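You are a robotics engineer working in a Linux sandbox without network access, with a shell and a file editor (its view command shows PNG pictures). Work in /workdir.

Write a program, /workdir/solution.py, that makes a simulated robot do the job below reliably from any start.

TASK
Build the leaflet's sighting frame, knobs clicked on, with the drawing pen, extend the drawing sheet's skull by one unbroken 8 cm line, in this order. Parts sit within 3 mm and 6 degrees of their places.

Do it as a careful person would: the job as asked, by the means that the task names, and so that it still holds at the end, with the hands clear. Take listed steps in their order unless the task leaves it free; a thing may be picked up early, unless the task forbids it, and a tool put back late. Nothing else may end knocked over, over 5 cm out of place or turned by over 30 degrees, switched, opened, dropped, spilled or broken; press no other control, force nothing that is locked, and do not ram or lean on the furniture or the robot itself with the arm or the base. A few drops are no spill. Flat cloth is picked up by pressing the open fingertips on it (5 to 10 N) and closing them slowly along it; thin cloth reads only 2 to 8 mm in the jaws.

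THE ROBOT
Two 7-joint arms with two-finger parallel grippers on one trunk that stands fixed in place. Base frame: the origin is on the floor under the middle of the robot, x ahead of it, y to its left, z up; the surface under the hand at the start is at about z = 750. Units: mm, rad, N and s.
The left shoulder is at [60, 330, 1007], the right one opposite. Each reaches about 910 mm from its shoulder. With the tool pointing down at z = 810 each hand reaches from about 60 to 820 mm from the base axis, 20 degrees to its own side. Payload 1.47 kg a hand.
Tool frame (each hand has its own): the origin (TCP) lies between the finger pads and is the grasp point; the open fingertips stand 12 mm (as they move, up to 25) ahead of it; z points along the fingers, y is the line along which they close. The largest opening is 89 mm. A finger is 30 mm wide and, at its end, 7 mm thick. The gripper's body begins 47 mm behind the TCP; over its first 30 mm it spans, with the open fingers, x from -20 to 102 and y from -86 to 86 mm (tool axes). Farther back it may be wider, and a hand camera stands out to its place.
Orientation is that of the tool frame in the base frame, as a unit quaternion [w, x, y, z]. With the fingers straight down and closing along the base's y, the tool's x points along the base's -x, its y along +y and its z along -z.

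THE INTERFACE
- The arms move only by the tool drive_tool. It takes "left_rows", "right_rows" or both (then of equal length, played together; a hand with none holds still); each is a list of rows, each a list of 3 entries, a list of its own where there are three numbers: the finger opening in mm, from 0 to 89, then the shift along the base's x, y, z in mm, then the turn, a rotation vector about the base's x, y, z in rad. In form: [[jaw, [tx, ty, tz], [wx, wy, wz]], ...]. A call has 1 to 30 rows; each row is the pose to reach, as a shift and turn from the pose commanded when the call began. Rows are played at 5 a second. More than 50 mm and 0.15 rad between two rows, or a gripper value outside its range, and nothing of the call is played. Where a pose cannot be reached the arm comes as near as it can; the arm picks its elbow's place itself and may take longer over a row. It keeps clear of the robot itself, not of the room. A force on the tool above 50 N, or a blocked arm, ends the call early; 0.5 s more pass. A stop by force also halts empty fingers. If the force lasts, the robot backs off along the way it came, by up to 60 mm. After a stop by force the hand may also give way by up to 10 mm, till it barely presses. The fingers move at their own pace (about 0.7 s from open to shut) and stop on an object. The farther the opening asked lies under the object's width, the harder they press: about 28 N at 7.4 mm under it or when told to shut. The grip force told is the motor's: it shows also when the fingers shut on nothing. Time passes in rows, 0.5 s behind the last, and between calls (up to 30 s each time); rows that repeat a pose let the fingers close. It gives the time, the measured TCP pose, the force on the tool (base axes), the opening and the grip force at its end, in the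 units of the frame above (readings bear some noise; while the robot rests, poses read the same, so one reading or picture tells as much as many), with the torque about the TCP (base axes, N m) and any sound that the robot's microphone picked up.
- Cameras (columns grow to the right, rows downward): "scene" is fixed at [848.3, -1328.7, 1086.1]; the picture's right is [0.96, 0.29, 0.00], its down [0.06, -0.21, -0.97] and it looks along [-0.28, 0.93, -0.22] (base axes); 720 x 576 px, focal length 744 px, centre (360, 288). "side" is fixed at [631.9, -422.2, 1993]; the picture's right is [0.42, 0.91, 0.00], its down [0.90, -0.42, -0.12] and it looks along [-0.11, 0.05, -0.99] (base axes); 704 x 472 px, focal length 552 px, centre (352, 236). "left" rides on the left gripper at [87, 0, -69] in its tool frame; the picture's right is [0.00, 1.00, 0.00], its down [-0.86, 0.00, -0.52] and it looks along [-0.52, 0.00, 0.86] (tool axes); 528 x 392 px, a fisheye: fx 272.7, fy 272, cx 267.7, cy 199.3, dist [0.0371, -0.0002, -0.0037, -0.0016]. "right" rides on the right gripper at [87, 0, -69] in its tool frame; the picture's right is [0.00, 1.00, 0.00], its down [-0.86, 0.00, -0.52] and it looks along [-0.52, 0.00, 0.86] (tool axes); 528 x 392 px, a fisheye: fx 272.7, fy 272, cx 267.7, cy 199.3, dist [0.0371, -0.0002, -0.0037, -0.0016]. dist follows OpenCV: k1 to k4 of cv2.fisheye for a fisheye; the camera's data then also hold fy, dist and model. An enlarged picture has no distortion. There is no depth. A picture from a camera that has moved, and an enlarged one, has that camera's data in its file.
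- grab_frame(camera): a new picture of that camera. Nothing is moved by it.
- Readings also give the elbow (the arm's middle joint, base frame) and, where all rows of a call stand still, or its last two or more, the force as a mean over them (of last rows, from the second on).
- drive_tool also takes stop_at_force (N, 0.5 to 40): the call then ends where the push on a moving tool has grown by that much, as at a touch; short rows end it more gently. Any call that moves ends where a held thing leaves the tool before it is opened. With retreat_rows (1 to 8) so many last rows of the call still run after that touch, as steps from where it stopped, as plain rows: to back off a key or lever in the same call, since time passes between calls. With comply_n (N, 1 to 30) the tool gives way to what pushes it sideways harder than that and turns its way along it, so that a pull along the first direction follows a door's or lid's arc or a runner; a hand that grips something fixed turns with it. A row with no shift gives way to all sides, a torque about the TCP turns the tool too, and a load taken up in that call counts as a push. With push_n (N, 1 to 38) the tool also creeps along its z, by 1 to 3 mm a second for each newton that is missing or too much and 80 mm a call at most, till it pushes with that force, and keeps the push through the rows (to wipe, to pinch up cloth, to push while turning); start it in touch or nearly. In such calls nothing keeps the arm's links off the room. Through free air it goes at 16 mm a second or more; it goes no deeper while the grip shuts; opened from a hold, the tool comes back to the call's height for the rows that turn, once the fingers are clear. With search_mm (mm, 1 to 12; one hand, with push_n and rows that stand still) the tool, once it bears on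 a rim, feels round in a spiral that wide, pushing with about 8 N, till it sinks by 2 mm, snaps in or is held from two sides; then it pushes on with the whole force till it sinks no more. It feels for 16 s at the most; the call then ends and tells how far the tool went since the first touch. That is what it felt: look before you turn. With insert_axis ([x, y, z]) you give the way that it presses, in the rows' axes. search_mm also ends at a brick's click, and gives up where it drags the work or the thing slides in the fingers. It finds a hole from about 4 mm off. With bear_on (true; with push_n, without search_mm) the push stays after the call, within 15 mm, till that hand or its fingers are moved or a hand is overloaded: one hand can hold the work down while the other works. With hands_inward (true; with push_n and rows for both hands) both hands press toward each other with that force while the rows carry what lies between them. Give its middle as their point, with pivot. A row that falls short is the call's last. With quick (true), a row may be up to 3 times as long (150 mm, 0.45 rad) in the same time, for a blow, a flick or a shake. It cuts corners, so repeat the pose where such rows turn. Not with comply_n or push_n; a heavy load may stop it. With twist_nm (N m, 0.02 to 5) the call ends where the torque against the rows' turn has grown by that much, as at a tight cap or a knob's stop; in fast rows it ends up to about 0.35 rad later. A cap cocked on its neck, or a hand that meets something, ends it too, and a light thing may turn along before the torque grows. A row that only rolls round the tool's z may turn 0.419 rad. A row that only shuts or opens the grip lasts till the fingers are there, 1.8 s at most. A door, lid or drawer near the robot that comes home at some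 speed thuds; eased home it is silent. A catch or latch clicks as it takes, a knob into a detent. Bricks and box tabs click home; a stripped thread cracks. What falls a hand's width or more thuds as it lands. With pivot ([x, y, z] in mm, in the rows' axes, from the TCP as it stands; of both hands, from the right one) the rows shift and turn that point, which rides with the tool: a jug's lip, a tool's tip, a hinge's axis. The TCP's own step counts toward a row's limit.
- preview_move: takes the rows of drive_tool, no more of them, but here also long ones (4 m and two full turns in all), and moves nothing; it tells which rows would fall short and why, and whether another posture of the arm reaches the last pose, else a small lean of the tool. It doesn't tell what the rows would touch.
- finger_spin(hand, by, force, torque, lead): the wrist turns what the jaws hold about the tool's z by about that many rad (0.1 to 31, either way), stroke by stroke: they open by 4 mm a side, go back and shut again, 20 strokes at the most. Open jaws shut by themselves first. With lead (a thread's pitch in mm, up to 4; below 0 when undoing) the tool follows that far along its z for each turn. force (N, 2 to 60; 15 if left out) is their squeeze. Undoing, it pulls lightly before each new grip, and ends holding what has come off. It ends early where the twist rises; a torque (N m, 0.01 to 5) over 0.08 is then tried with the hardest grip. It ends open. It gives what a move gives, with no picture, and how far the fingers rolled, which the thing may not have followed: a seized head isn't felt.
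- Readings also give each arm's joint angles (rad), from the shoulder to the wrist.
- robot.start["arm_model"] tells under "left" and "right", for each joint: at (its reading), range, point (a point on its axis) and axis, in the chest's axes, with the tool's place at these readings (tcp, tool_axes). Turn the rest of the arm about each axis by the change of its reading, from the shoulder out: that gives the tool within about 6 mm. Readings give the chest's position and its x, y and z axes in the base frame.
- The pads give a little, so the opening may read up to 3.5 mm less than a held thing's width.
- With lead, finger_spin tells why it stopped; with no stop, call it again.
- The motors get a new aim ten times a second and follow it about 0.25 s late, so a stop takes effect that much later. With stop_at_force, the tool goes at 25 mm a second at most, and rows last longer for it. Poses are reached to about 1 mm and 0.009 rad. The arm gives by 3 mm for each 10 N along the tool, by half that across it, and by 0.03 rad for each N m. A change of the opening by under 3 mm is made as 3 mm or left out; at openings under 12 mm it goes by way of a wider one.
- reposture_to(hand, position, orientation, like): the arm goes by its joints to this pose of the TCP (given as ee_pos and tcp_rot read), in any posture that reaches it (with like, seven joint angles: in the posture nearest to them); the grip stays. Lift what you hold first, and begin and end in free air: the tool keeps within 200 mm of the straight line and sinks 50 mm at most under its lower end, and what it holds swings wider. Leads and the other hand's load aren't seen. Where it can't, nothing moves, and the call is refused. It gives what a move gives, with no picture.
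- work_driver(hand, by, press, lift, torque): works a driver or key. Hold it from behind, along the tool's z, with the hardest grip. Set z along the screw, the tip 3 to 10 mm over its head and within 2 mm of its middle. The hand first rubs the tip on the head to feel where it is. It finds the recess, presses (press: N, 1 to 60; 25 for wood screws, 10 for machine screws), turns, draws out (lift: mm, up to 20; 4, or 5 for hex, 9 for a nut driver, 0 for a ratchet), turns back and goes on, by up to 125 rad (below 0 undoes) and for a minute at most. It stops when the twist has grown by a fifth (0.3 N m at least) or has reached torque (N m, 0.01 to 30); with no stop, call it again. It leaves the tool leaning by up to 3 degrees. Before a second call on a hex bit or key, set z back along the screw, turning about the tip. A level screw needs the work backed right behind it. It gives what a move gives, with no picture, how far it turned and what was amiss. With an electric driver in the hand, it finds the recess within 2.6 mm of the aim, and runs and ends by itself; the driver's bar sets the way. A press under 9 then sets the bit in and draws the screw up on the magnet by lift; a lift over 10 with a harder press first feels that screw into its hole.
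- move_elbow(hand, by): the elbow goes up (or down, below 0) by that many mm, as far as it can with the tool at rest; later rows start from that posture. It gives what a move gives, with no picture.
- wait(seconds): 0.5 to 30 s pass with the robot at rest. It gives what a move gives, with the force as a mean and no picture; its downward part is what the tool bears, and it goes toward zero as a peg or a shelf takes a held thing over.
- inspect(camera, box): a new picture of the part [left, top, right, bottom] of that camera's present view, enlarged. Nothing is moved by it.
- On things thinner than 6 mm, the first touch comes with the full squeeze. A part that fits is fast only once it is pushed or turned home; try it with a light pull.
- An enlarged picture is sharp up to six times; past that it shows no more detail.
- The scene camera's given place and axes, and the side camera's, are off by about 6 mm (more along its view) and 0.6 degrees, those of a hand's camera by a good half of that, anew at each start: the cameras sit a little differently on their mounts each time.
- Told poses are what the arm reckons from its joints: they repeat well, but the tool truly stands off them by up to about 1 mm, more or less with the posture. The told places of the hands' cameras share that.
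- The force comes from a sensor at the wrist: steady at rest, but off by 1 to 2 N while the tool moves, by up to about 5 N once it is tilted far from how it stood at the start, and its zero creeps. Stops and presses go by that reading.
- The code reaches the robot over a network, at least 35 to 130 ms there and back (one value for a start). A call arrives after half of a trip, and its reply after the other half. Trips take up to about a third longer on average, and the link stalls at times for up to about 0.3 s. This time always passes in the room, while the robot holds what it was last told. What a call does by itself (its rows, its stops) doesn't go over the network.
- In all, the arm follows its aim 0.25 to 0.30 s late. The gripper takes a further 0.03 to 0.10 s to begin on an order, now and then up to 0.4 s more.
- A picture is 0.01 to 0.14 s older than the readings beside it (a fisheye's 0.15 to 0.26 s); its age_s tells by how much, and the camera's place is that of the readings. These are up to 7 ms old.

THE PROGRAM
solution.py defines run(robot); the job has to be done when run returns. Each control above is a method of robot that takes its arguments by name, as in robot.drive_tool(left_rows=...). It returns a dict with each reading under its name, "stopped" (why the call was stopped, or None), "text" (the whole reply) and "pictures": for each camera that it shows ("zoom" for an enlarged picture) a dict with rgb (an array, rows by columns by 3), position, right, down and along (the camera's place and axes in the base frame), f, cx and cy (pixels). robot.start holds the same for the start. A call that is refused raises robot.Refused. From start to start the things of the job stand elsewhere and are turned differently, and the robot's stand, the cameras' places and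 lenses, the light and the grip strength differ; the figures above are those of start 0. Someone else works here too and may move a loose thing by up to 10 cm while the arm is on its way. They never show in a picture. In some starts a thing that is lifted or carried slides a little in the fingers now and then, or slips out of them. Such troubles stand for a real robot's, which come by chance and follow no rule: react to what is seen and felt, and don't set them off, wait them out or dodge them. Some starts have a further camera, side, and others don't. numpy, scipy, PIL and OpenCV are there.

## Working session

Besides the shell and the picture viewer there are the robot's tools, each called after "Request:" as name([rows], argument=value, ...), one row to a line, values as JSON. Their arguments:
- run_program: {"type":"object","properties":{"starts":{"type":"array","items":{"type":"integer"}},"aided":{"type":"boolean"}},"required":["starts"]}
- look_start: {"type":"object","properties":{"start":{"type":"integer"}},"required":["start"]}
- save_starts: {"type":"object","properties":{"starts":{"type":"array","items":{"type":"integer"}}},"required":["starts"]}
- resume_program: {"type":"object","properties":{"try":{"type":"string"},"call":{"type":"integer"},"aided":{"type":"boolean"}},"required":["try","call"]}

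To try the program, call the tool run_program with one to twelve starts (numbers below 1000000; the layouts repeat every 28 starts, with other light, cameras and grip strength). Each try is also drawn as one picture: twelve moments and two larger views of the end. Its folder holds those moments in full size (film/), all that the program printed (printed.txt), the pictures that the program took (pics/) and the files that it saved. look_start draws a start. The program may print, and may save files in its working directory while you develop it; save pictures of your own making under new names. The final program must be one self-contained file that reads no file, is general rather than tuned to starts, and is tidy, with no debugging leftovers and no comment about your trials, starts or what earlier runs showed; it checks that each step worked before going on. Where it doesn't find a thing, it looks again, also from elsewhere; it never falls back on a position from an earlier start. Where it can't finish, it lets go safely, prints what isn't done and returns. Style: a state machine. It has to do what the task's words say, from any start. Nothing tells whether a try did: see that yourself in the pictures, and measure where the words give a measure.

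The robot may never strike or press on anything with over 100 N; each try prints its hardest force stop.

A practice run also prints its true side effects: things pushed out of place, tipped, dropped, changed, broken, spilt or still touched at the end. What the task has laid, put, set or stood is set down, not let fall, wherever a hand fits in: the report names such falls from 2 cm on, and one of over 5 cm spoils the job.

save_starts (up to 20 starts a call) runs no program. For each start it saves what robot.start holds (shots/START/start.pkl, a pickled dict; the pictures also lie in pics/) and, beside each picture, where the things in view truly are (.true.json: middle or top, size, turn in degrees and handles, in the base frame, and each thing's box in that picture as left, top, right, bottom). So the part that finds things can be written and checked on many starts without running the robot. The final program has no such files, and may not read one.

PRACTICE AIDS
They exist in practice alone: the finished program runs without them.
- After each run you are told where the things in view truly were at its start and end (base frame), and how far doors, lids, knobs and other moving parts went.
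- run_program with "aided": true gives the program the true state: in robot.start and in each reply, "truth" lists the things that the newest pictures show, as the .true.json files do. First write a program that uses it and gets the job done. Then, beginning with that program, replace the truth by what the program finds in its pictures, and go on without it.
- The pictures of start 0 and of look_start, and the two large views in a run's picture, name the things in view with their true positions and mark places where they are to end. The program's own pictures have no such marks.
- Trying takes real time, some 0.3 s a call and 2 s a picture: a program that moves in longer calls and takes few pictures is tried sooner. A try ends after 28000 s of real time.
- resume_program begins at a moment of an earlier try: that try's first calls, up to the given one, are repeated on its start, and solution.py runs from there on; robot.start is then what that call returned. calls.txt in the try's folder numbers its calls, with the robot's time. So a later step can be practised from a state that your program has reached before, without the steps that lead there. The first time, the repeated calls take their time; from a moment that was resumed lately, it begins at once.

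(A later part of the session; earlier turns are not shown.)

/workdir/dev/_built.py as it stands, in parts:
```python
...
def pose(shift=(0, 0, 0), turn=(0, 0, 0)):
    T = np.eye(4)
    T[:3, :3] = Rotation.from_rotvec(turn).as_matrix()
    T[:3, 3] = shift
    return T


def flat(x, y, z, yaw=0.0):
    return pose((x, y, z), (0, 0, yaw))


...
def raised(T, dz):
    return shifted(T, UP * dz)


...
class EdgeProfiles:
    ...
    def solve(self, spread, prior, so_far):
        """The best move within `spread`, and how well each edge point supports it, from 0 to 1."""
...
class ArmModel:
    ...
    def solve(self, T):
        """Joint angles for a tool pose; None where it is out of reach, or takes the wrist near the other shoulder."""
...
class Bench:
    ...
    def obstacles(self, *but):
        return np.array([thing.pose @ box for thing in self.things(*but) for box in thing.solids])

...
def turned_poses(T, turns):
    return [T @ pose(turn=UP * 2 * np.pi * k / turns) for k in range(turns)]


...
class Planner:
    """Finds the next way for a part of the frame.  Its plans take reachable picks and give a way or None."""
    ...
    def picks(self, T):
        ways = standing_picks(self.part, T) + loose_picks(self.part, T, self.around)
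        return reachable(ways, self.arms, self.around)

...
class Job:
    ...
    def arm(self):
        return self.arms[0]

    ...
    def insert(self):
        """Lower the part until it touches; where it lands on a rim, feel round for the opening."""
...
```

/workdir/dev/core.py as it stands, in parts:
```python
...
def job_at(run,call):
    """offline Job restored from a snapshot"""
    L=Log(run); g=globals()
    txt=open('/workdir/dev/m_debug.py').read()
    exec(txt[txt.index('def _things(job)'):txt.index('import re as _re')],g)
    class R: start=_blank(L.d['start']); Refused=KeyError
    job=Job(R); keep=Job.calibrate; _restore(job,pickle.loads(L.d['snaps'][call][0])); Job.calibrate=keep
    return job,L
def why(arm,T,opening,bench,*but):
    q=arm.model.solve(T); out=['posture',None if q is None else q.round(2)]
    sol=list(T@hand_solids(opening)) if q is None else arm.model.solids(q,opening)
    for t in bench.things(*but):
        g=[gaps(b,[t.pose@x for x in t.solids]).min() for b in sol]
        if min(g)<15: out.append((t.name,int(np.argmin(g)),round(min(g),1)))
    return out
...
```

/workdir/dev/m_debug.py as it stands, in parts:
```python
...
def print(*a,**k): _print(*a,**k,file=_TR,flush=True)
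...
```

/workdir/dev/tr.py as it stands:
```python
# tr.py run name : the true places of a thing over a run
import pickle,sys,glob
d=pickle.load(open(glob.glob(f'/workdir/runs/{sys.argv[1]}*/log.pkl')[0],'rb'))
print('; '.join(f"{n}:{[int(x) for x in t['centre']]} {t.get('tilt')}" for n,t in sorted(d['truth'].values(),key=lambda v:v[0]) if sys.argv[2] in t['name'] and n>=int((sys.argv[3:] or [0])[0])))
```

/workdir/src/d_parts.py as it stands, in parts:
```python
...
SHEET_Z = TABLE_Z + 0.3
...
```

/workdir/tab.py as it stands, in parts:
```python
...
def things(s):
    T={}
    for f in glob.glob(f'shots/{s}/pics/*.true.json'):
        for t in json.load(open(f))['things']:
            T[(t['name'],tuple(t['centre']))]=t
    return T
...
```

```bash
cd /workdir; export OMP_NUM_THREADS=1 OPENBLAS_NUM_THREADS=1; python dev/tr.py 046_start91 sheet | head -20; python dev/tr.py 046_start91 pen | tail -20; grep -n "choose peep\|drawing pen" runs/046_start91/trace.txt | head -50
```

```text
365:[749, -253, 750] None; 381:[749, -254, 750] None; 382:[750, -255, 750] None; 397:[750, -254, 750] None; 406:[749, -255, 750] None; 413:[748, -255, 750] None; 445:[749, -257, 750] None; 493:[748, -258, 750] None; 510:[748, -259, 750] None; 520:[749, -258, 750] None; 542:[749, -259, 750] None; 545:[835, 111, 750] None; 554:[750, -259, 750] None
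344:[741, -126, 787] 90; 344:[742, -67, 788] 90; 348:[742, -125, 794] 90; 349:[742, -125, 785] 90; 360:[742, -125, 787] 90; 361:[741, -66, 869] 90; 363:[741, -126, 828] 90; 364:[741, -126, 794] 90; 364:[741, -67, 795] 90; 365:[741, -126, 784] 90; 365:[741, -67, 785] 90; 377:[741, -126, 867] 89; 377:[741, -67, 869] 89; 378:[742, -126, 866] 90; 378:[742, -67, 867] 90; 379:[742, -125, 828] 90; 381:[742, -126, 784] 90; 408:[741, -67, 788] 90; 409:[740, -126, 866] 90; 410:[742, -66, 867] 90; 412:[740, -124, 793] 90; 412:[741, -65, 794] 90; 425:[741, -67, 868] 90; 428:[741, -65, 795] 90; 429:[741, -66, 786] 90; 440:[740, -66, 787] 90; 456:[741, -126, 786] 90; 456:[741, -67, 787] 90; 457:[741, -67, 867] 90; 457:[741, -126, 866] 90; 458:[740, -124, 867] 90; 459:[741, -124, 828] 90; 459:[741, -65, 829] 90; 460:[741, -125, 793] 90; 470:[742, -124, 756] 90; 470:[742, -65, 758] 90; 471:[741, -65, 758] 90; 471:[740, -124, 756] 90; 472:[740, -124, 786] 90; 472:[741, -65, 788] 90; 473:[740, -124, 866] 90; 473:[741, -65, 867] 90; 475:[741, -66, 830] 90; 475:[740, -125, 828] 90; 477:[740, -125, 783] 89; 487:[740, -125, 756] 90; 488:[741, -66, 788] 90; 488:[740, -126, 786] 90; 491:[741, -67, 830] 90; 492:[740, -125, 794] 90; 504:[740, -66, 788] 90; 504:[740, -125, 786] 90; 505:[740, -66, 868] 90; 505:[740, -125, 866] 90; 506:[741, -65, 868] 90; 506:[741, -124, 867] 90; 507:[741, -125, 867] 90; 508:[741, -125, 828] 90; 508:[741, -66, 829] 90; 509:[742, -66, 795] 90; 510:[742, -66, 785] 90; 510:[741, -125, 784] 90; 519:[742, -125, 756] 90; 520:[742, -66, 758] 90; 523:[741, -66, 867] 90; 524:[741, -126, 829] 90; 524:[742, -67, 830] 90; 525:[741, -66, 795] 90; 525:[741, -125, 794] 90; 526:[742, -66, 786] 90; 526:[742, -125, 784] 90; 535:[742, -126, 756] 90; 535:[742, -67, 758] 90; 536:[741, -126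, 756] 90; 536:[741, -67, 758] 90; 537:[741, -125, 786] 90; 537:[741, -66, 787] 90; 538:[741, -126, 865] 90; 538:[741, -67, 866] 90; 539:[741, -125, 866] 90; 539:[741, -66, 868] 90; 540:[741, -125, 829] 90; 540:[740, -66, 830] 90; 541:[740, -125, 793] 90; 541:[740, -66, 795] 90; 542:[741, -66, 785] 90; 542:[741, -125, 783] 90; 545:[989, -16, 754] 90; 545:[741, -66, 758] 90; 549:[716, -523, 754] 90; 549:[715, -577, 754] 91; 554:[741, -125, 756] 90
256:  == choose peep sight @318
257:  == search drawing pen @318
262:  == take_stock drawing pen @336
263:  == choose drawing pen @336
265:  == approach drawing pen @336
266:      fit#80 drawing pen s=0.82/1.0 d=[-0.2 -0.1 -0.1] r=[12 -0 -1] at=[740.5 -191.0 753.6]
267:  == grasp drawing pen @339
270:  == lift drawing pen @343
272:  == use drawing pen @344
273:  == lay drawing pen @344
277:  == choose drawing pen @352
279:  == approach drawing pen @352
280:      fit#81 drawing pen s=0.82/1.0 d=[0.1 0.7 -0.2] r=[12 -0 8] at=[741.4 -190.3 753.6]
281:  == grasp drawing pen @355
284:  == lift drawing pen @359
286:  == use drawing pen @360
287:  == lay drawing pen @360
291:  == choose drawing pen @368
293:  == approach drawing pen @368
294:      fit#82 drawing pen s=0.82/1.0 d=[-0.1 -0.2 -0.2] r=[8 -0 13] at=[741.3 -191.2 753.3]
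295:  == grasp drawing pen @371
298:  == lift drawing pen @375
300:  == use drawing pen @376
301:  == lay drawing pen @376
305:  == choose drawing pen @384
307:  == approach drawing pen @384
308:      fit#83 drawing pen s=0.82/1.0 d=[-0.2 -0.1 -0.3] r=[7 -0 12] at=[741.1 -191.0 753.3]
309:  == grasp drawing pen @387
312:  == lift drawing pen @391
314:  == use drawing pen @392
315:  == lay drawing pen @392
319:  == choose drawing pen @400
321:  == approach drawing pen @400
322:      fit#84 drawing pen s=0.82/1.0 d=[0.2 0.1 -0.3] r=[6 -0 8] at=[741.2 -190.8 753.4]
323:  == grasp drawing pen @403
326:  == lift drawing pen @407
328:  == use drawing pen @408
329:  == lay drawing pen @408
333:  == choose drawing pen @416
335:  == approach drawing pen @416
336:      fit#85 drawing pen s=0.82/1.0 d=[-0.4 0.2 -0.2] r=[6 -0 2] at=[740.2 -190.8 753.5]
337:  == grasp drawing pen @419
340:  == lift drawing pen @423
342:  == use drawing pen @424
343:  == lay drawing pen @424
347:  == choose drawing pen @432
349:  == approach drawing pen @432
350:      fit#86 drawing pen s=0.83/1.0 d=[0.2 0.4 -0.2] r=[8 -0 15] at=[741.8 -190.5 753.3]
351:  == grasp drawing pen @435
354:  == lift drawing pen @439
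```

```bash
cd /workdir; export OMP_NUM_THREADS=1 OPENBLAS_NUM_THREADS=1; sed -n 256,280p runs/046_start91/trace.txt | cut -c1-200; dev/pq 046_start86 395 412 200;  dev/pq 046_start86 490 503 200
```

```text
  == choose peep sight @318
  == search drawing pen @318
      guess#76 r150 ev=0.86 s=0.86 v=0.9 tone=0.85 at=[740.7 -117.6 755.1] tilt=89 true [742.0, -125.0, 756.0] tilt 90
      guess#77 r150 ev=0.43 s=0.47 v=1.0 tone=0.92 at=[741.5 -77.9 755.3] tilt=94 true [742.0, -125.0, 756.0] tilt 90
      guess#78 r150 ev=0.42 s=0.49 v=0.9 tone=0.54 at=[742.2 -73.4 783.4] tilt=86 true [742.0, -125.0, 756.0] tilt 90
      guess#79 r12 ev=0.76 s=0.76 v=1.0 tone=0.87 at=[741.6 -117.9 755.4] tilt=89 true [742.0, -125.0, 756.0] tilt 90
  == take_stock drawing pen @336
  == choose drawing pen @336
      way lay right cost 4.2 lean 0.60 from [741 -191 755] tilt 89 to [741 -191 757] 1s
  == approach drawing pen @336
      fit#80 drawing pen s=0.82/1.0 d=[-0.2 -0.1 -0.1] r=[12 -0 -1] at=[740.5 -191.0 753.6]
  == grasp drawing pen @339
    341 t529 drive r n2 j20 [-0.2 -0.7 -30.3]  -> [740.6 -133.9 813.6] F[-0.4 0.1 1.1] w20.3 g0  
    342 t531 drive r n4 j20 [0.3 23.0 -32.7] {'stop_at_force': 4} -> [741.6 -110.6 781.1] F[-0.9 0.1 1.2] w20.3 g0  
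  == lift drawing pen @343
    344 t534 drive r n3 j0 [0.0 0.0 30.0]  -> [741.5 -111.5 811.0] F[-0.5 -0.1 1.0] w11.5 g28  
  == use drawing pen @344
  == lay drawing pen @344
    349 t540 drive r n1 j0 [0.0 0.0 -10.0]  -> [742.4 -110.8 809.4] F[-0.7 0.0 0.9] w11.5 g28  
    350 t542 drive r n7 j0 [0.0 0.0 -31.0] {'stop_at_force': 3} -> [742.0 -110.1 780.9] F[-0.8 -0.1 1.8] w11.5 g28 stopped in row 7 (right hand): FORCE 
    352 t545 drive r n4 j20 [0.0 0.0 70.0]  -> [741.8 -110.8 850.9] F[-0.8 0.1 1.1] w20.3 g0  
  == choose drawing pen @352
      way lay right cost 4.2 lean 0.60 from [741 -191 755] tilt 89 to [740 -191 756] 1s
  == approach drawing pen @352
      fit#81 drawing pen s=0.82/1.0 d=[0.1 0.7 -0.2] r=[12 -0 8] at=[741.4 -190.3 753.6]
 == align peep sight @400
 fit#151 peep sight s=0.75/0.4 d=[0.8 0.0 1.7] r=[-0 -9 0] at=[451.0 -249.6 847.5]
 fit#152 base s=0.58/0.3 d=[0.2 0.9 0.1] r=[0 -0 -8] at=[447.8 -197.0 750.1]
 fit#153 sight rod s=0.79/0.3 d=[0.4 -0.4 0.1] r=[-0 0 -0] at=[450.6 -249.4 754.1]
 == insert peep sight @404
 405 t704 drive l n4 j0 [0.0 0.0 -20.0] {sf: 5} -> [450.9 -249.6 864.1] F[-0.8 0.5 3.3] w4.2 g26 
 == release peep sight @405
 == check peep sight @407
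 fit#154 peep sight s=0.62/1.0 d=[0.4 0.3 0.3] r=[-1 -2 -37] at=[451.1 -249.2 812.3]
 == choose peep sight @409
 == search drawing pen @409
 guess#155 r150 ev=0.85 s=0.85 v=1.0 tone=0.90 at=[745.8 -17.2 755.0] tilt=89 true [747.0, -25.0, 756.0] tilt 90
 guess#156 r12 ev=0.77 s=0.77 v=1.0 tone=0.90 at=[745.8 -17.8 756.7] tilt=88 true [747.0, -25.0, 756.0] tilt 90
 == choose drawing pen @491
 == withdraw @491
The frame is built and the line is drawn.
```

View /workdir/runs/046_start91/film.png

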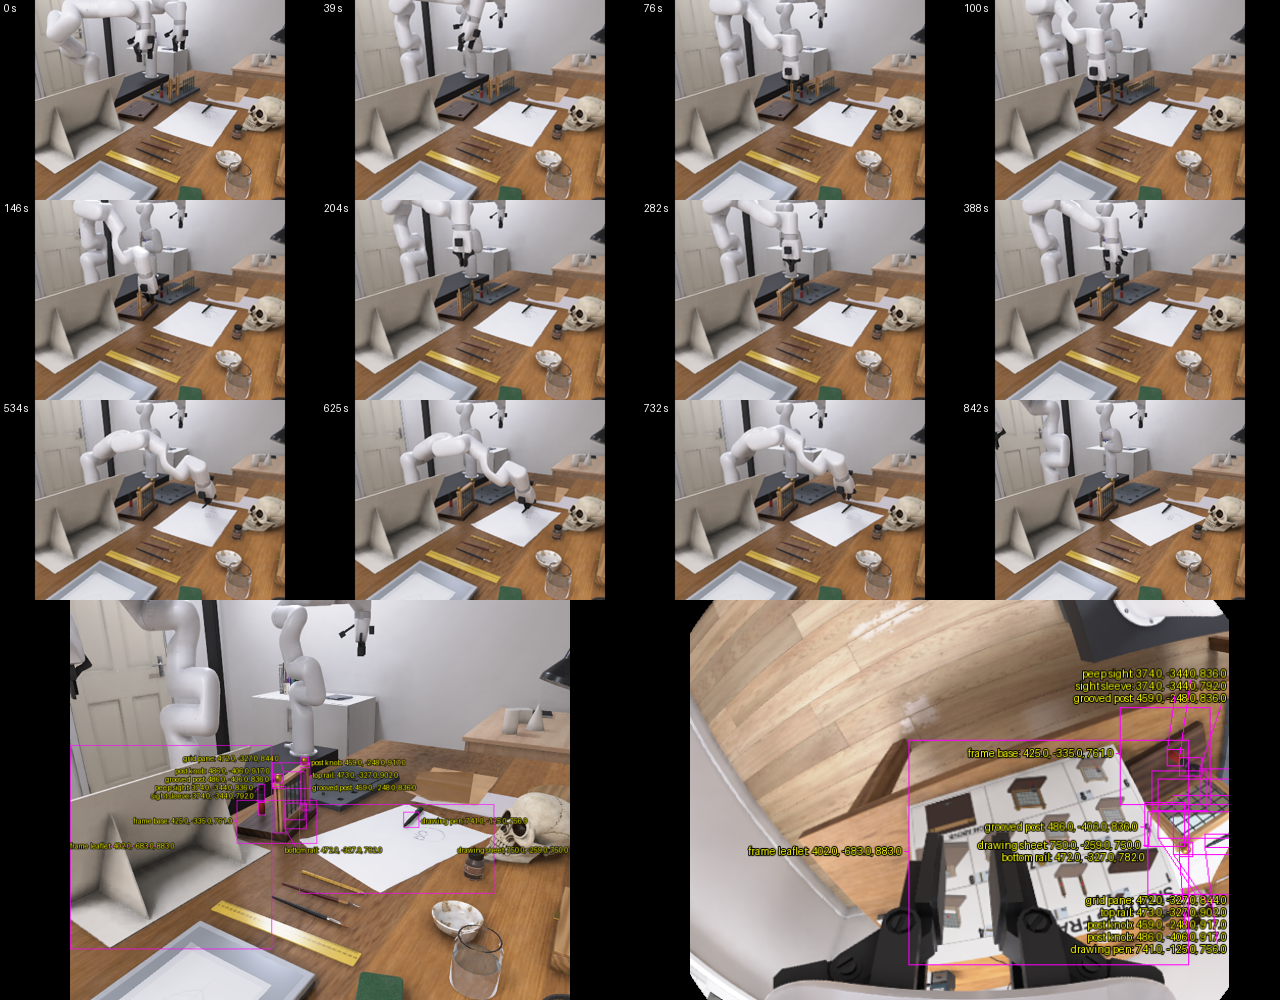

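```bash
cd /workdir; export OMP_NUM_THREADS=1 OPENBLAS_NUM_THREADS=1; grep -n "def drawing_pen" -A22 src/d_parts.py; cat > /tmp/a.py <<'E'
exec(open('/workdir/dev/core.py').read())
job,L=job_at('046_start91',352)
b=job.bench; pen=b.pen
pl=Planner(b,pen,pen.pose,job.arms)
ways=pl.picks(pen.pose)
print(len(ways))
obst=b.obstacles(pen)
for w in ways:
    T=w.starts[0]@w.grip
    ends=turned_poses(flat(*pen.pose[:2,3],SHEET_Z),24)
    sol=[(k,w.arm.model.solve(E@w.grip) is not None and w.arm.model.solve(raised(E@w.grip,30)) is not None) for k,E in enumerate(ends)]
    ok=[k for k,s in sol if s]
    print(w.arm.side,f'{w.cost:.1f}','z',T[:3,2],'x',T[:3,0],'grip',w.grip[:3,3],'upz',(ends[0]@w.grip)[2,2].round(2),ok)
    for k in ok[:24]:
        if (ends[0]@w.grip)[2,2]<=0.3: print('      ',k,(ends[k]@w.grip)[:3,2],why(w.arm,ends[k]@w.grip,20,b,pen)[2:])
E
python /tmp/a.py | head -120 | cut -c1-200
```

```text
232:def drawing_pen():
233-    return Part('drawing pen', pen_shape(), [upright(6, 6, 146)], colour=GREEN, turns=ROUND, rests=tipped((90,)),
234-                leans=tipped((78, 102)), holds=[(0, 0, 84)])
235-
236-
237-def board_solids():
238-    """The board, with the pegs and supports that its parts come on."""
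239-    pegs = [flat(x, y, 18) @ upright(4, 4, 11) for x, y in ((80, -60), (140, -60), (135, 15), (20, -75))]
240-    return [upright(180, 115, 18), *pegs, *(flat(x, 10, 18) @ upright(4, 18, 7) for x in (-125, -35))]
241-
242-
9
right 2.8 z [ 0.004  0.343 -0.939] x [0.012 0.939 0.343] grip [-24.     -0.     84.241] upz 0.32 [0, 1, 2, 3, 4, 5, 20, 21, 22, 23]
right 2.8 z [ 0.007  0.565 -0.825] x [0.011 0.825 0.565] grip [-24.791  -0.     80.614] upz 0.55 [2, 3, 4, 5, 21, 22, 23]
right 2.8 z [ 0.004  0.343 -0.939] x [-0.012 -0.939 -0.343] grip [-24.     -0.     84.241] upz 0.32 [0, 1, 2, 3, 4, 5, 20, 21, 22, 23]
right 2.9 z [ 0.007  0.565 -0.825] x [-0.011 -0.825 -0.565] grip [-24.791  -0.     80.614] upz 0.55 [0, 2, 3, 4, 5, 21, 22, 23]
right 3.0 z [ 0.01   0.751 -0.66 ] x [0.009 0.66  0.751] grip [-23.776  -0.     75.501] upz 0.74 [3, 4, 21, 22, 23]
right 3.0 z [ 0.002  0.149 -0.989] x [0.013 0.989 0.149] grip [-22.193  -0.     81.103] upz 0.13 [0, 1, 2, 3, 4, 5, 20, 21, 22, 23]
       0 [ 0.992 -0.     0.129] [('table', 13, np.float64(-60.0)), ('board', 12, np.float64(-59.4)), ('base', 12, np.float64(-34.2)), ('post', 12, np.float64(-18.5)), ('bottom rail', 12, np.float64(-4
       1 [0.958 0.257 0.129] [('table', 13, np.float64(-60.0)), ('board', 13, np.float64(5.6)), ('base', 12, np.float64(-60.0)), ('post', 12, np.float64(-53.5)), ('bottom rail', 12, np.float64(-60.0))
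       2 [0.859 0.496 0.129] [('table', 3, np.float64(-1.8)), ('base', 3, np.float64(-15.7)), ('post', 12, np.float64(0.6)), ('post', 13, np.float64(11.1)), ('bottom rail', 3, np.float64(1.8)), ('grid
       3 [0.701 0.701 0.129] [('table', 3, np.float64(-1.8)), ('base', 3, np.float64(6.0)), ('post', 12, np.float64(-30.5)), ('grid pane', 12, np.float64(-39.0)), ('top rail', 12, np.float64(-55.2)), 
       4 [0.496 0.859 0.129] [('table', 3, np.float64(-1.8)), ('post', 12, np.float64(-33.2)), ('grid pane', 12, np.float64(-14.5)), ('top rail', 12, np.float64(-31.6)), ('knob', 12, np.float64(-43.8)
       5 [0.257 0.958 0.129] [('table', 3, np.float64(-1.8)), ('leaflet', 12, np.float64(1.0)), ('post', 12, np.float64(-23.1)), ('grid pane', 12, np.float64(-2.4)), ('top rail', 12, np.float64(-19.2)
       20 [ 0.496 -0.859  0.129] [('table', 3, np.float64(-1.8)), ('board', 3, np.float64(-0.8))]
       21 [ 0.701 -0.701  0.129] [('table', 3, np.float64(-1.8)), ('board', 3, np.float64(-19.8))]
       22 [ 0.859 -0.496  0.129] [('table', 3, np.float64(-1.8)), ('board', 3, np.float64(-19.8))]
       23 [ 0.958 -0.257  0.129] [('table', 3, np.float64(-1.6)), ('board', 3, np.float64(-19.6))]
right 3.1 z [ 0.01   0.751 -0.66 ] x [-0.009 -0.66  -0.751] grip [-23.776  -0.     75.501] upz 0.74 [0, 2, 3, 4, 21, 22, 23]
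right 3.1 z [ 0.002  0.149 -0.989] x [-0.013 -0.989 -0.149] grip [-22.193  -0.     81.103] upz 0.13 [0, 1, 2, 3, 4, 5, 20, 21, 22, 23]
       0 [0.992 0.    0.129] [('table', 4, np.float64(-27.5)), ('board', 3, np.float64(-19.8)), ('base', 3, np.float64(-16.5)), ('post', 12, np.float64(-23.9)), ('bottom rail', 3, np.float64(11.6)), (
       1 [0.958 0.257 0.129] [('table', 4, np.float64(-27.5)), ('board', 13, np.float64(4.6)), ('base', 3, np.float64(-17.4)), ('post', 12, np.float64(-45.6)), ('bottom rail', 3, np.float64(2.0)), ('g
       2 [0.859 0.496 0.129] [('table', 4, np.float64(-27.5)), ('base', 3, np.float64(-15.7)), ('post', 12, np.float64(0.6)), ('post', 13, np.float64(11.1)), ('bottom rail', 3, np.float64(1.7)), ('gri
       3 [0.701 0.701 0.129] [('table', 4, np.float64(-27.5)), ('base', 3, np.float64(6.0)), ('post', 12, np.float64(-30.5)), ('grid pane', 12, np.float64(-39.0)), ('top rail', 12, np.float64(-55.3)),
       4 [0.496 0.859 0.129] [('table', 4, np.float64(-27.5)), ('post', 12, np.float64(-33.2)), ('grid pane', 12, np.float64(-14.6)), ('top rail', 12, np.float64(-31.7)), ('knob', 12, np.float64(-43.9
       5 [0.257 0.958 0.129] [('table', 4, np.float64(-27.5)), ('leaflet', 12, np.float64(1.0)), ('post', 12, np.float64(-23.2)), ('grid pane', 12, np.float64(-2.5)), ('top rail', 12, np.float64(-19.3
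       20 [ 0.496 -0.859  0.129] [('table', 4, np.float64(-27.5)), ('board', 3, np.float64(-0.8))]
       21 [ 0.701 -0.701  0.129] [('table', 4, np.float64(-27.5)), ('board', 3, np.float64(-19.8))]
       22 [ 0.859 -0.496  0.129] [('table', 4, np.float64(-27.5)), ('board', 3, np.float64(-19.8))]
       23 [ 0.958 -0.257  0.129] [('table', 4, np.float64(-27.6)), ('board', 3, np.float64(-19.8))]
right 3.8 z [ 0.012  0.891 -0.454] x [0.006 0.454 0.891] grip [-20.987  -0.     70.85 ] upz 0.88 [3, 23]
```

```bash
cd /workdir; ls dev | tr '\n' ' '; cat tab.py; grep -l plan_pen_way dev/*.py; cat dev/lays.py | head -40
```

```text
_built.py build.py cal1.pkl cal1.py cal2.py cal3.py cal4.py core.py ds.py ed.py evb.py evd.py evh.py evl.py evlean.py evp.py evs.py evsv.py evx.py fit0.py g.py gs.pkl gs.py h_data.py h_drop.py h_found.py h_hold.py h_pen.py h_skip.py h_tip.py h_try.py h_x1.py lay.pkl lay.py lay2.pkl lays.py lib0.py m_collect.py m_debug.py mont.py pb pl pq top.py tr.py tune.py tune2.py v1.py vd.py vf.py import json,glob,pickle,sys
def things(s):
    T={}
    for f in glob.glob(f'shots/{s}/pics/*.true.json'):
        for t in json.load(open(f))['things']:
            T[(t['name'],tuple(t['centre']))]=t
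    return T
if __name__=='__main__':
  for s in range(int(sys.argv[1]),int(sys.argv[2])):
    d=pickle.load(open(f'shots/{s}/start.pkl','rb'))
    print('=====',s,list(d['pictures']),d['left_ee_pos'],d['right_ee_pos'],d['chest position'], d['pictures']['scene']['position'])
    for k,t in sorted(things(s).items()):
        print('  ',t['name'],t['centre'],t.get('size'),t.get('yaw'),t.get('tilt'),t.get('foot_top_z'), {a:b for a,b in t.items() if a not in('name','centre','size','yaw','tilt','foot_top_z','box','own_corners','lies_open','top_z','corners')} or '')
dev/_built.py
exec(open('/workdir/dev/core.py').read())
import tab, time as _t
def layout(s,built=0):
    T=list(tab.things(s).values()); g=lambda n:[t for t in T if t['name']==n]
    b=Bench(); P=lambda t,z:flat(*t['centre'][:2],z,np.radians(t['yaw'] or 0))
    b.board.pose=P(g('frame board')[0],750); b.base.pose=P(g('frame base')[0],750)
    b.leaflet.pose=flat(365,min(-590,b.base.pose[1,3]-335),750,np.radians(-84))
    for i,p in enumerate(b.parts[:10]):
        p.pose=b.board.pose@pose(p.slot)
        if p.tint and i!=5:
            for t in g('post knob' if p.name=='knob' else p.name):
                if not b.covers(b.board,np.array(t['centre'])): p.pose=P(t,750)
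        if i<built: p.pose=b.seat(p)
    class R: start=pickle.load(open(f'/workdir/shots/{s}/start.pkl','rb')); Refused=KeyError
    return b,[Arm(R,'right'),Arm(R,'left')]
def say(w): return w and f"{w.purpose}/{w.arm.side[0]}/{lean_of(w.starts[0]@w.grip@pose(turn=(np.pi,0,0))):.1f}"
```

```bash
cd /workdir; cat > /tmp/a.py <<'E'
import sys; sys.path.insert(0,'/workdir')
import tab
for s in (7,35,63,3,31,59,2,30,58):
    T=tab.things(s)
    print(s,[(t['name'][:12],[int(x) for x in t['centre'][:2]],t.get('yaw')) for k,t in sorted(T.items()) if t['name'] in('frame base','frame board','frame leaflet','drawing pen','drawing sheet')])
E
python /tmp/a.py 2>&1 | tail -12
```

```text
7 [('drawing pen', [742, -125], 180.0), ('drawing shee', [750, -254], None), ('frame base', [425, -335], -80.0), ('frame board', [444, 14], -97.0)]
35 [('drawing pen', [742, -125], 180.0), ('drawing shee', [750, -254], None), ('frame base', [425, -335], -80.0), ('frame board', [444, 14], -97.0), ('frame leafle', [402, -683], -93.0)]
63 [('drawing pen', [742, -125], 180.0), ('drawing shee', [750, -254], None), ('frame base', [425, -335], -80.0), ('frame board', [444, 14], -97.0), ('frame leafle', [402, -683], -93.0)]
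3 [('drawing pen', [697, -75], -173.0), ('drawing shee', [700, -204], None), ('frame base', [401, -321], 0.0), ('frame board', [398, 83], -90.0)]
31 [('drawing pen', [697, -75], -173.0), ('drawing shee', [700, -204], None), ('frame base', [401, -321], 0.0), ('frame board', [398, 83], -90.0)]
59 [('drawing pen', [697, -75], -173.0), ('drawing shee', [700, -204], None), ('frame base', [401, -321], 0.0), ('frame board', [398, 83], -90.0)]
2 [('drawing pen', [747, -25], -173.0), ('drawing shee', [750, -154], None), ('frame base', [448, -197], 3.0), ('frame board', [405, 149], -96.0)]
30 [('drawing pen', [747, -25], -173.0), ('drawing shee', [750, -154], None), ('frame base', [448, -197], 3.0), ('frame board', [405, 149], -96.0), ('frame leafle', [418, -531], -87.0)]
58 [('drawing pen', [747, -25], -173.0), ('drawing shee', [750, -154], None), ('frame base', [448, -197], 3.0), ('frame board', [405, 149], -96.0), ('frame leafle', [418, -531], -87.0)]
```

```bash
cd /workdir; cat > /tmp/a.py <<'E'
import sys,pickle; sys.path.insert(0,'/workdir')
import tab
out={}
for s in range(28):
    T={}
    for k in (s,s+28,s+56):
        if k<70: T.update(tab.things(k))
    g={t['name']:t for k,t in T.items()}
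    out[s]={n:(g[n]['centre'][0],g[n]['centre'][1],g[n].get('yaw')) for n in('drawing pen','drawing sheet','frame base','frame board','frame leaflet') if n in g}
    print(s,' '.join(f"{n.split()[1]}({v[0]:.0f},{v[1]:.0f},{v[2]})" for n,v in out[s].items()))
pickle.dump(out,open('/workdir/dev/lay28.pkl','wb'))
E
python /tmp/a.py 2>&1 | tail -32
```

```text
0 pen(697,-75,-173.0) sheet(700,-204,None) base(391,-287,0.0) board(375,66,-79.0)
1 pen(697,75,-173.0) sheet(700,-54,None) base(399,-132,-180.0) board(402,176,-92.0) leaflet(350,-520,-94.0)
2 pen(747,-25,-173.0) sheet(750,-154,None) base(448,-197,3.0) board(405,149,-96.0) leaflet(418,-531,-87.0)
3 pen(697,-75,-173.0) sheet(700,-204,None) base(401,-321,0.0) board(398,83,-90.0)
4 pen(697,25,-173.0) sheet(700,-104,None) base(384,-175,-104.0) board(375,191,-94.0)
5 pen(697,-25,-173.0) sheet(700,-154,None) base(313,-270,-87.0) board(367,89,-95.0) leaflet(352,-631,-95.0)
6 pen(747,-75,-173.0) sheet(750,-204,None) base(429,-284,-23.0) board(433,59,-97.0) leaflet(394,-627,-89.0)
7 pen(742,-125,180.0) sheet(750,-254,None) base(425,-335,-80.0) board(444,14,-97.0) leaflet(402,-683,-93.0)
8 pen(747,-25,-173.0) sheet(750,-154,None) base(434,-244,-73.0) board(433,98,-86.0)
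9 pen(697,75,-173.0) sheet(700,-54,None) base(356,-121,-82.0) board(375,228,-92.0)
10 pen(697,25,-173.0) sheet(700,-104,None) base(393,-190,-88.0) board(403,148,-92.0) leaflet(378,-535,-93.0)
11 pen(697,-25,-173.0) sheet(700,-154,None) base(391,-263,2.0) board(369,92,-91.0)
12 pen(747,-25,-173.0) sheet(750,-154,None) base(441,-235,-11.0) board(415,132,-84.0)
13 pen(690,51,-180.0) sheet(700,-104,None) base(421,-176,-91.0) board(376,181,-90.0)
14 pen(747,75,-173.0) sheet(750,-54,None) base(442,-142,-23.0) board(408,241,-97.0)
15 pen(747,-24,-173.0) sheet(750,-154,None) base(449,-226,-80.0) board(419,90,-88.0) leaflet(423,-586,-95.0)
16 pen(742,-10,-177.0) sheet(750,-154,None) base(443,-290,6.0) board(390,111,-90.0) leaflet(422,-616,-91.0)
17 pen(747,-75,-173.0) sheet(750,-204,None) base(397,-297,-82.0) board(421,47,-91.0)
18 pen(695,49,-179.0) sheet(700,-104,None) base(429,-227,-175.0) board(375,147,-102.0)
19 pen(697,26,-173.0) sheet(700,-104,None) base(419,-177,-78.0) board(378,187,-98.0)
20 pen(697,-25,-173.0) sheet(700,-154,None) base(424,-238,11.0) board(351,71,-85.0)
21 pen(693,-71,-178.0) sheet(700,-204,None) base(355,-258,-54.0) board(365,79,-80.0)
22 pen(697,-25,-173.0) sheet(700,-154,None) base(351,-230,157.0) board(377,108,-79.0)
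23 pen(697,-25,-173.0) sheet(700,-154,None) base(365,-233,-86.0) board(355,120,-91.0)
24 pen(745,-24,-179.0) sheet(750,-154,None) base(442,-188,-87.0) board(450,139,-92.0)
25 pen(697,-25,-173.0) sheet(700,-154,None) base(407,-253,-80.0) board(372,96,-98.0)
26 pen(747,25,-173.0) sheet(750,-104,None) base(435,-189,-84.0) board(394,169,-90.0)
27 pen(745,-48,180.0) sheet(750,-204,None) base(401,-301,-73.0) board(438,54,-84.0)
```

```bash
cd /workdir; cat dev/ed.py; cat dev/h_skip.py; grep -n "SHEET_Z" src/*.py | head; sed -n '/^class InkView/,$p' src/e_search.py
```

```text
def sub(p,a,b,new):
    p='/workdir/src/'+p.removesuffix('.py')+'.py'; s=open(p).read(); i=s.index(a); j=s.index(b,i) if b else len(s)
    open(p,'w').write(s[:i]+new+s[j:])
def rep(p,a,b):
    p='/workdir/src/'+p.removesuffix('.py')+'.py'; s=open(p).read(); assert s.count(a)==1,(s.count(a),a)
    open(p,'w').write(s.replace(a,b))
def _hook(job):
    f0=Job.find_parts
    def f(self,*a):
        f0(self,*a)
        for p in self.bench.parts[:-1]: p.done=True
    Job.find_parts=f
    t0=Job.pen_tip
    def t(self):
        p=t0(self); print('      ** tip lag',_r(self.line[1]-p)); return p
    Job.pen_tip=t
src/d_parts.py:5:SHEET_Z = TABLE_Z + 0.3
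src/e_search.py:96:        colours, seen = self.colours(SHEET_Z)
src/e_search.py:97:        coarse = np.dstack([self.grid, np.full(seen.shape, SHEET_Z)])[::4, ::4]
src/e_search.py:121:        return np.column_stack([points, np.full(len(points), SHEET_Z)])
src/e_search.py:134:        return max((np.r_[point, SHEET_Z] for point in points), key=lambda point: point @ (end - start), default=start)
src/h_plan.py:413:    return (best_way(ways, turned_poses(flat(*home[:2, 3], SHEET_Z), 24 if write else 0), 30, obstacles, 'draw')
src/j_job.py:509:        centre, reach = np.r_[centre[:2], SHEET_Z], 130
class InkView(TopView):
    """A top view of the drawing sheet: where there is paper, and how dark the lines on it are."""

    def __init__(self, shot, centre, reach, others):
        super().__init__(shot, centre, reach, 0.4)
        colours, seen = self.colours(SHEET_Z)
        coarse = np.dstack([self.grid, np.full(seen.shape, SHEET_Z)])[::4, ::4]
        free = cv2.resize(shot.sees(coarse, others).astype(np.uint8), seen.shape, interpolation=cv2.INTER_NEAREST)
        seen = cv2.erode(free & seen, disc(15), borderValue=0) > 0
        blank = cv2.medianBlur(colours.astype(np.uint8), 31).astype(np.float32)
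        grey = blank.mean(2)
        white = (blank[..., 0] < 1.4 * blank[..., 2]) & (grey > 0.5 * np.percentile(grey, 95))
        self.paper = seen & (cv2.erode(white.astype(np.uint8), disc(15)) > 0)
        self.no_paper = seen & ~self.paper
        self.ink = self.paper * (1 - cv2.GaussianBlur(colours.mean(2), (0, 0), 1.0) / np.maximum(grey, 1))

    def at(self, image, points):
        """The values of one of the view's images at points of the sheet; 0 outside the view."""
        cells = ((points[..., :2] - self.grid[0, 0]) / self.cell).astype(np.float32)
        return cv2.remap(image.astype(np.float32), cells, None, cv2.INTER_LINEAR)

    @cached_property
    def sketch(self):
        """The points of the largest drawing in view."""
        grain = np.median(np.abs(self.ink[self.paper])) if self.paper.any() else 0
        labels = cv2.connectedComponents((self.ink > max(0.03, 6 * grain)).astype(np.uint8))[1]
        lines = ((np.bincount(labels.ravel()) > 25)[labels] & (labels > 0)).astype(np.uint8)
        labels = cv2.connectedComponents(cv2.dilate(lines, disc(28)))[1] * lines
        sizes = np.bincount(labels[labels > 0], minlength=2)
        points = self.grid[labels == max(1, sizes.argmax())]
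        return np.column_stack([points, np.full(len(points), SHEET_Z)])

    def shows_all(self):
        """Whether there is a sketch with paper in view all round it, so that none of it can be hidden."""
        return len(self.sketch) > 1500 and self.at(self.paper, self.sketch[::10, None] + 5 * circle(8)).min() > 0.5

    def follow(self, start, end):
        """How far toward `end` the ink runs from `start` without a gap; None if too much is hidden."""
        if self.at(self.paper, strip(start, end, 0, 6)).min() < 0.5:
            return None
        ink = self.ink > 0.1
        labels = cv2.connectedComponents(cv2.dilate(ink.astype(np.uint8), disc(1)))[1] * ink
        points = self.grid[ink & np.isin(labels, labels[norm(self.grid - start[:2]) < 7])]
        return max((np.r_[point, SHEET_Z] for point in points), key=lambda point: point @ (end - start), default=start)


def strip(start, end, spare, half_width):
    """A grid of points along a line, row by row across it, but for `spare` mm at either end."""
    along = unit(end - start)
    middle = start + np.arange(spare, norm(end - start) - spare, 0.3)[:, None] * along
    return middle[:, None] + np.arange(-half_width, half_width, 0.2)[:, None] * np.cross(UP, along)


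def loose_end(sketch):
    """The point where a stroke of a sketch ends in the open, and its heading there."""
    def openness(point):
        near = (sketch - point)[norm(sketch - point) < 18, :2]
        return norm(near.mean(0)) - 3 * np.sqrt(eigvalsh(np.cov(near.T, bias=True))[0])

    end = max(sketch[::2], key=openness)
    return end, unit(end - sketch[norm(sketch - end) < 12].mean(0))


def disc(radius):
    return cv2.getStructuringElement(cv2.MORPH_ELLIPSE, (2 * radius + 1,) * 2)
```

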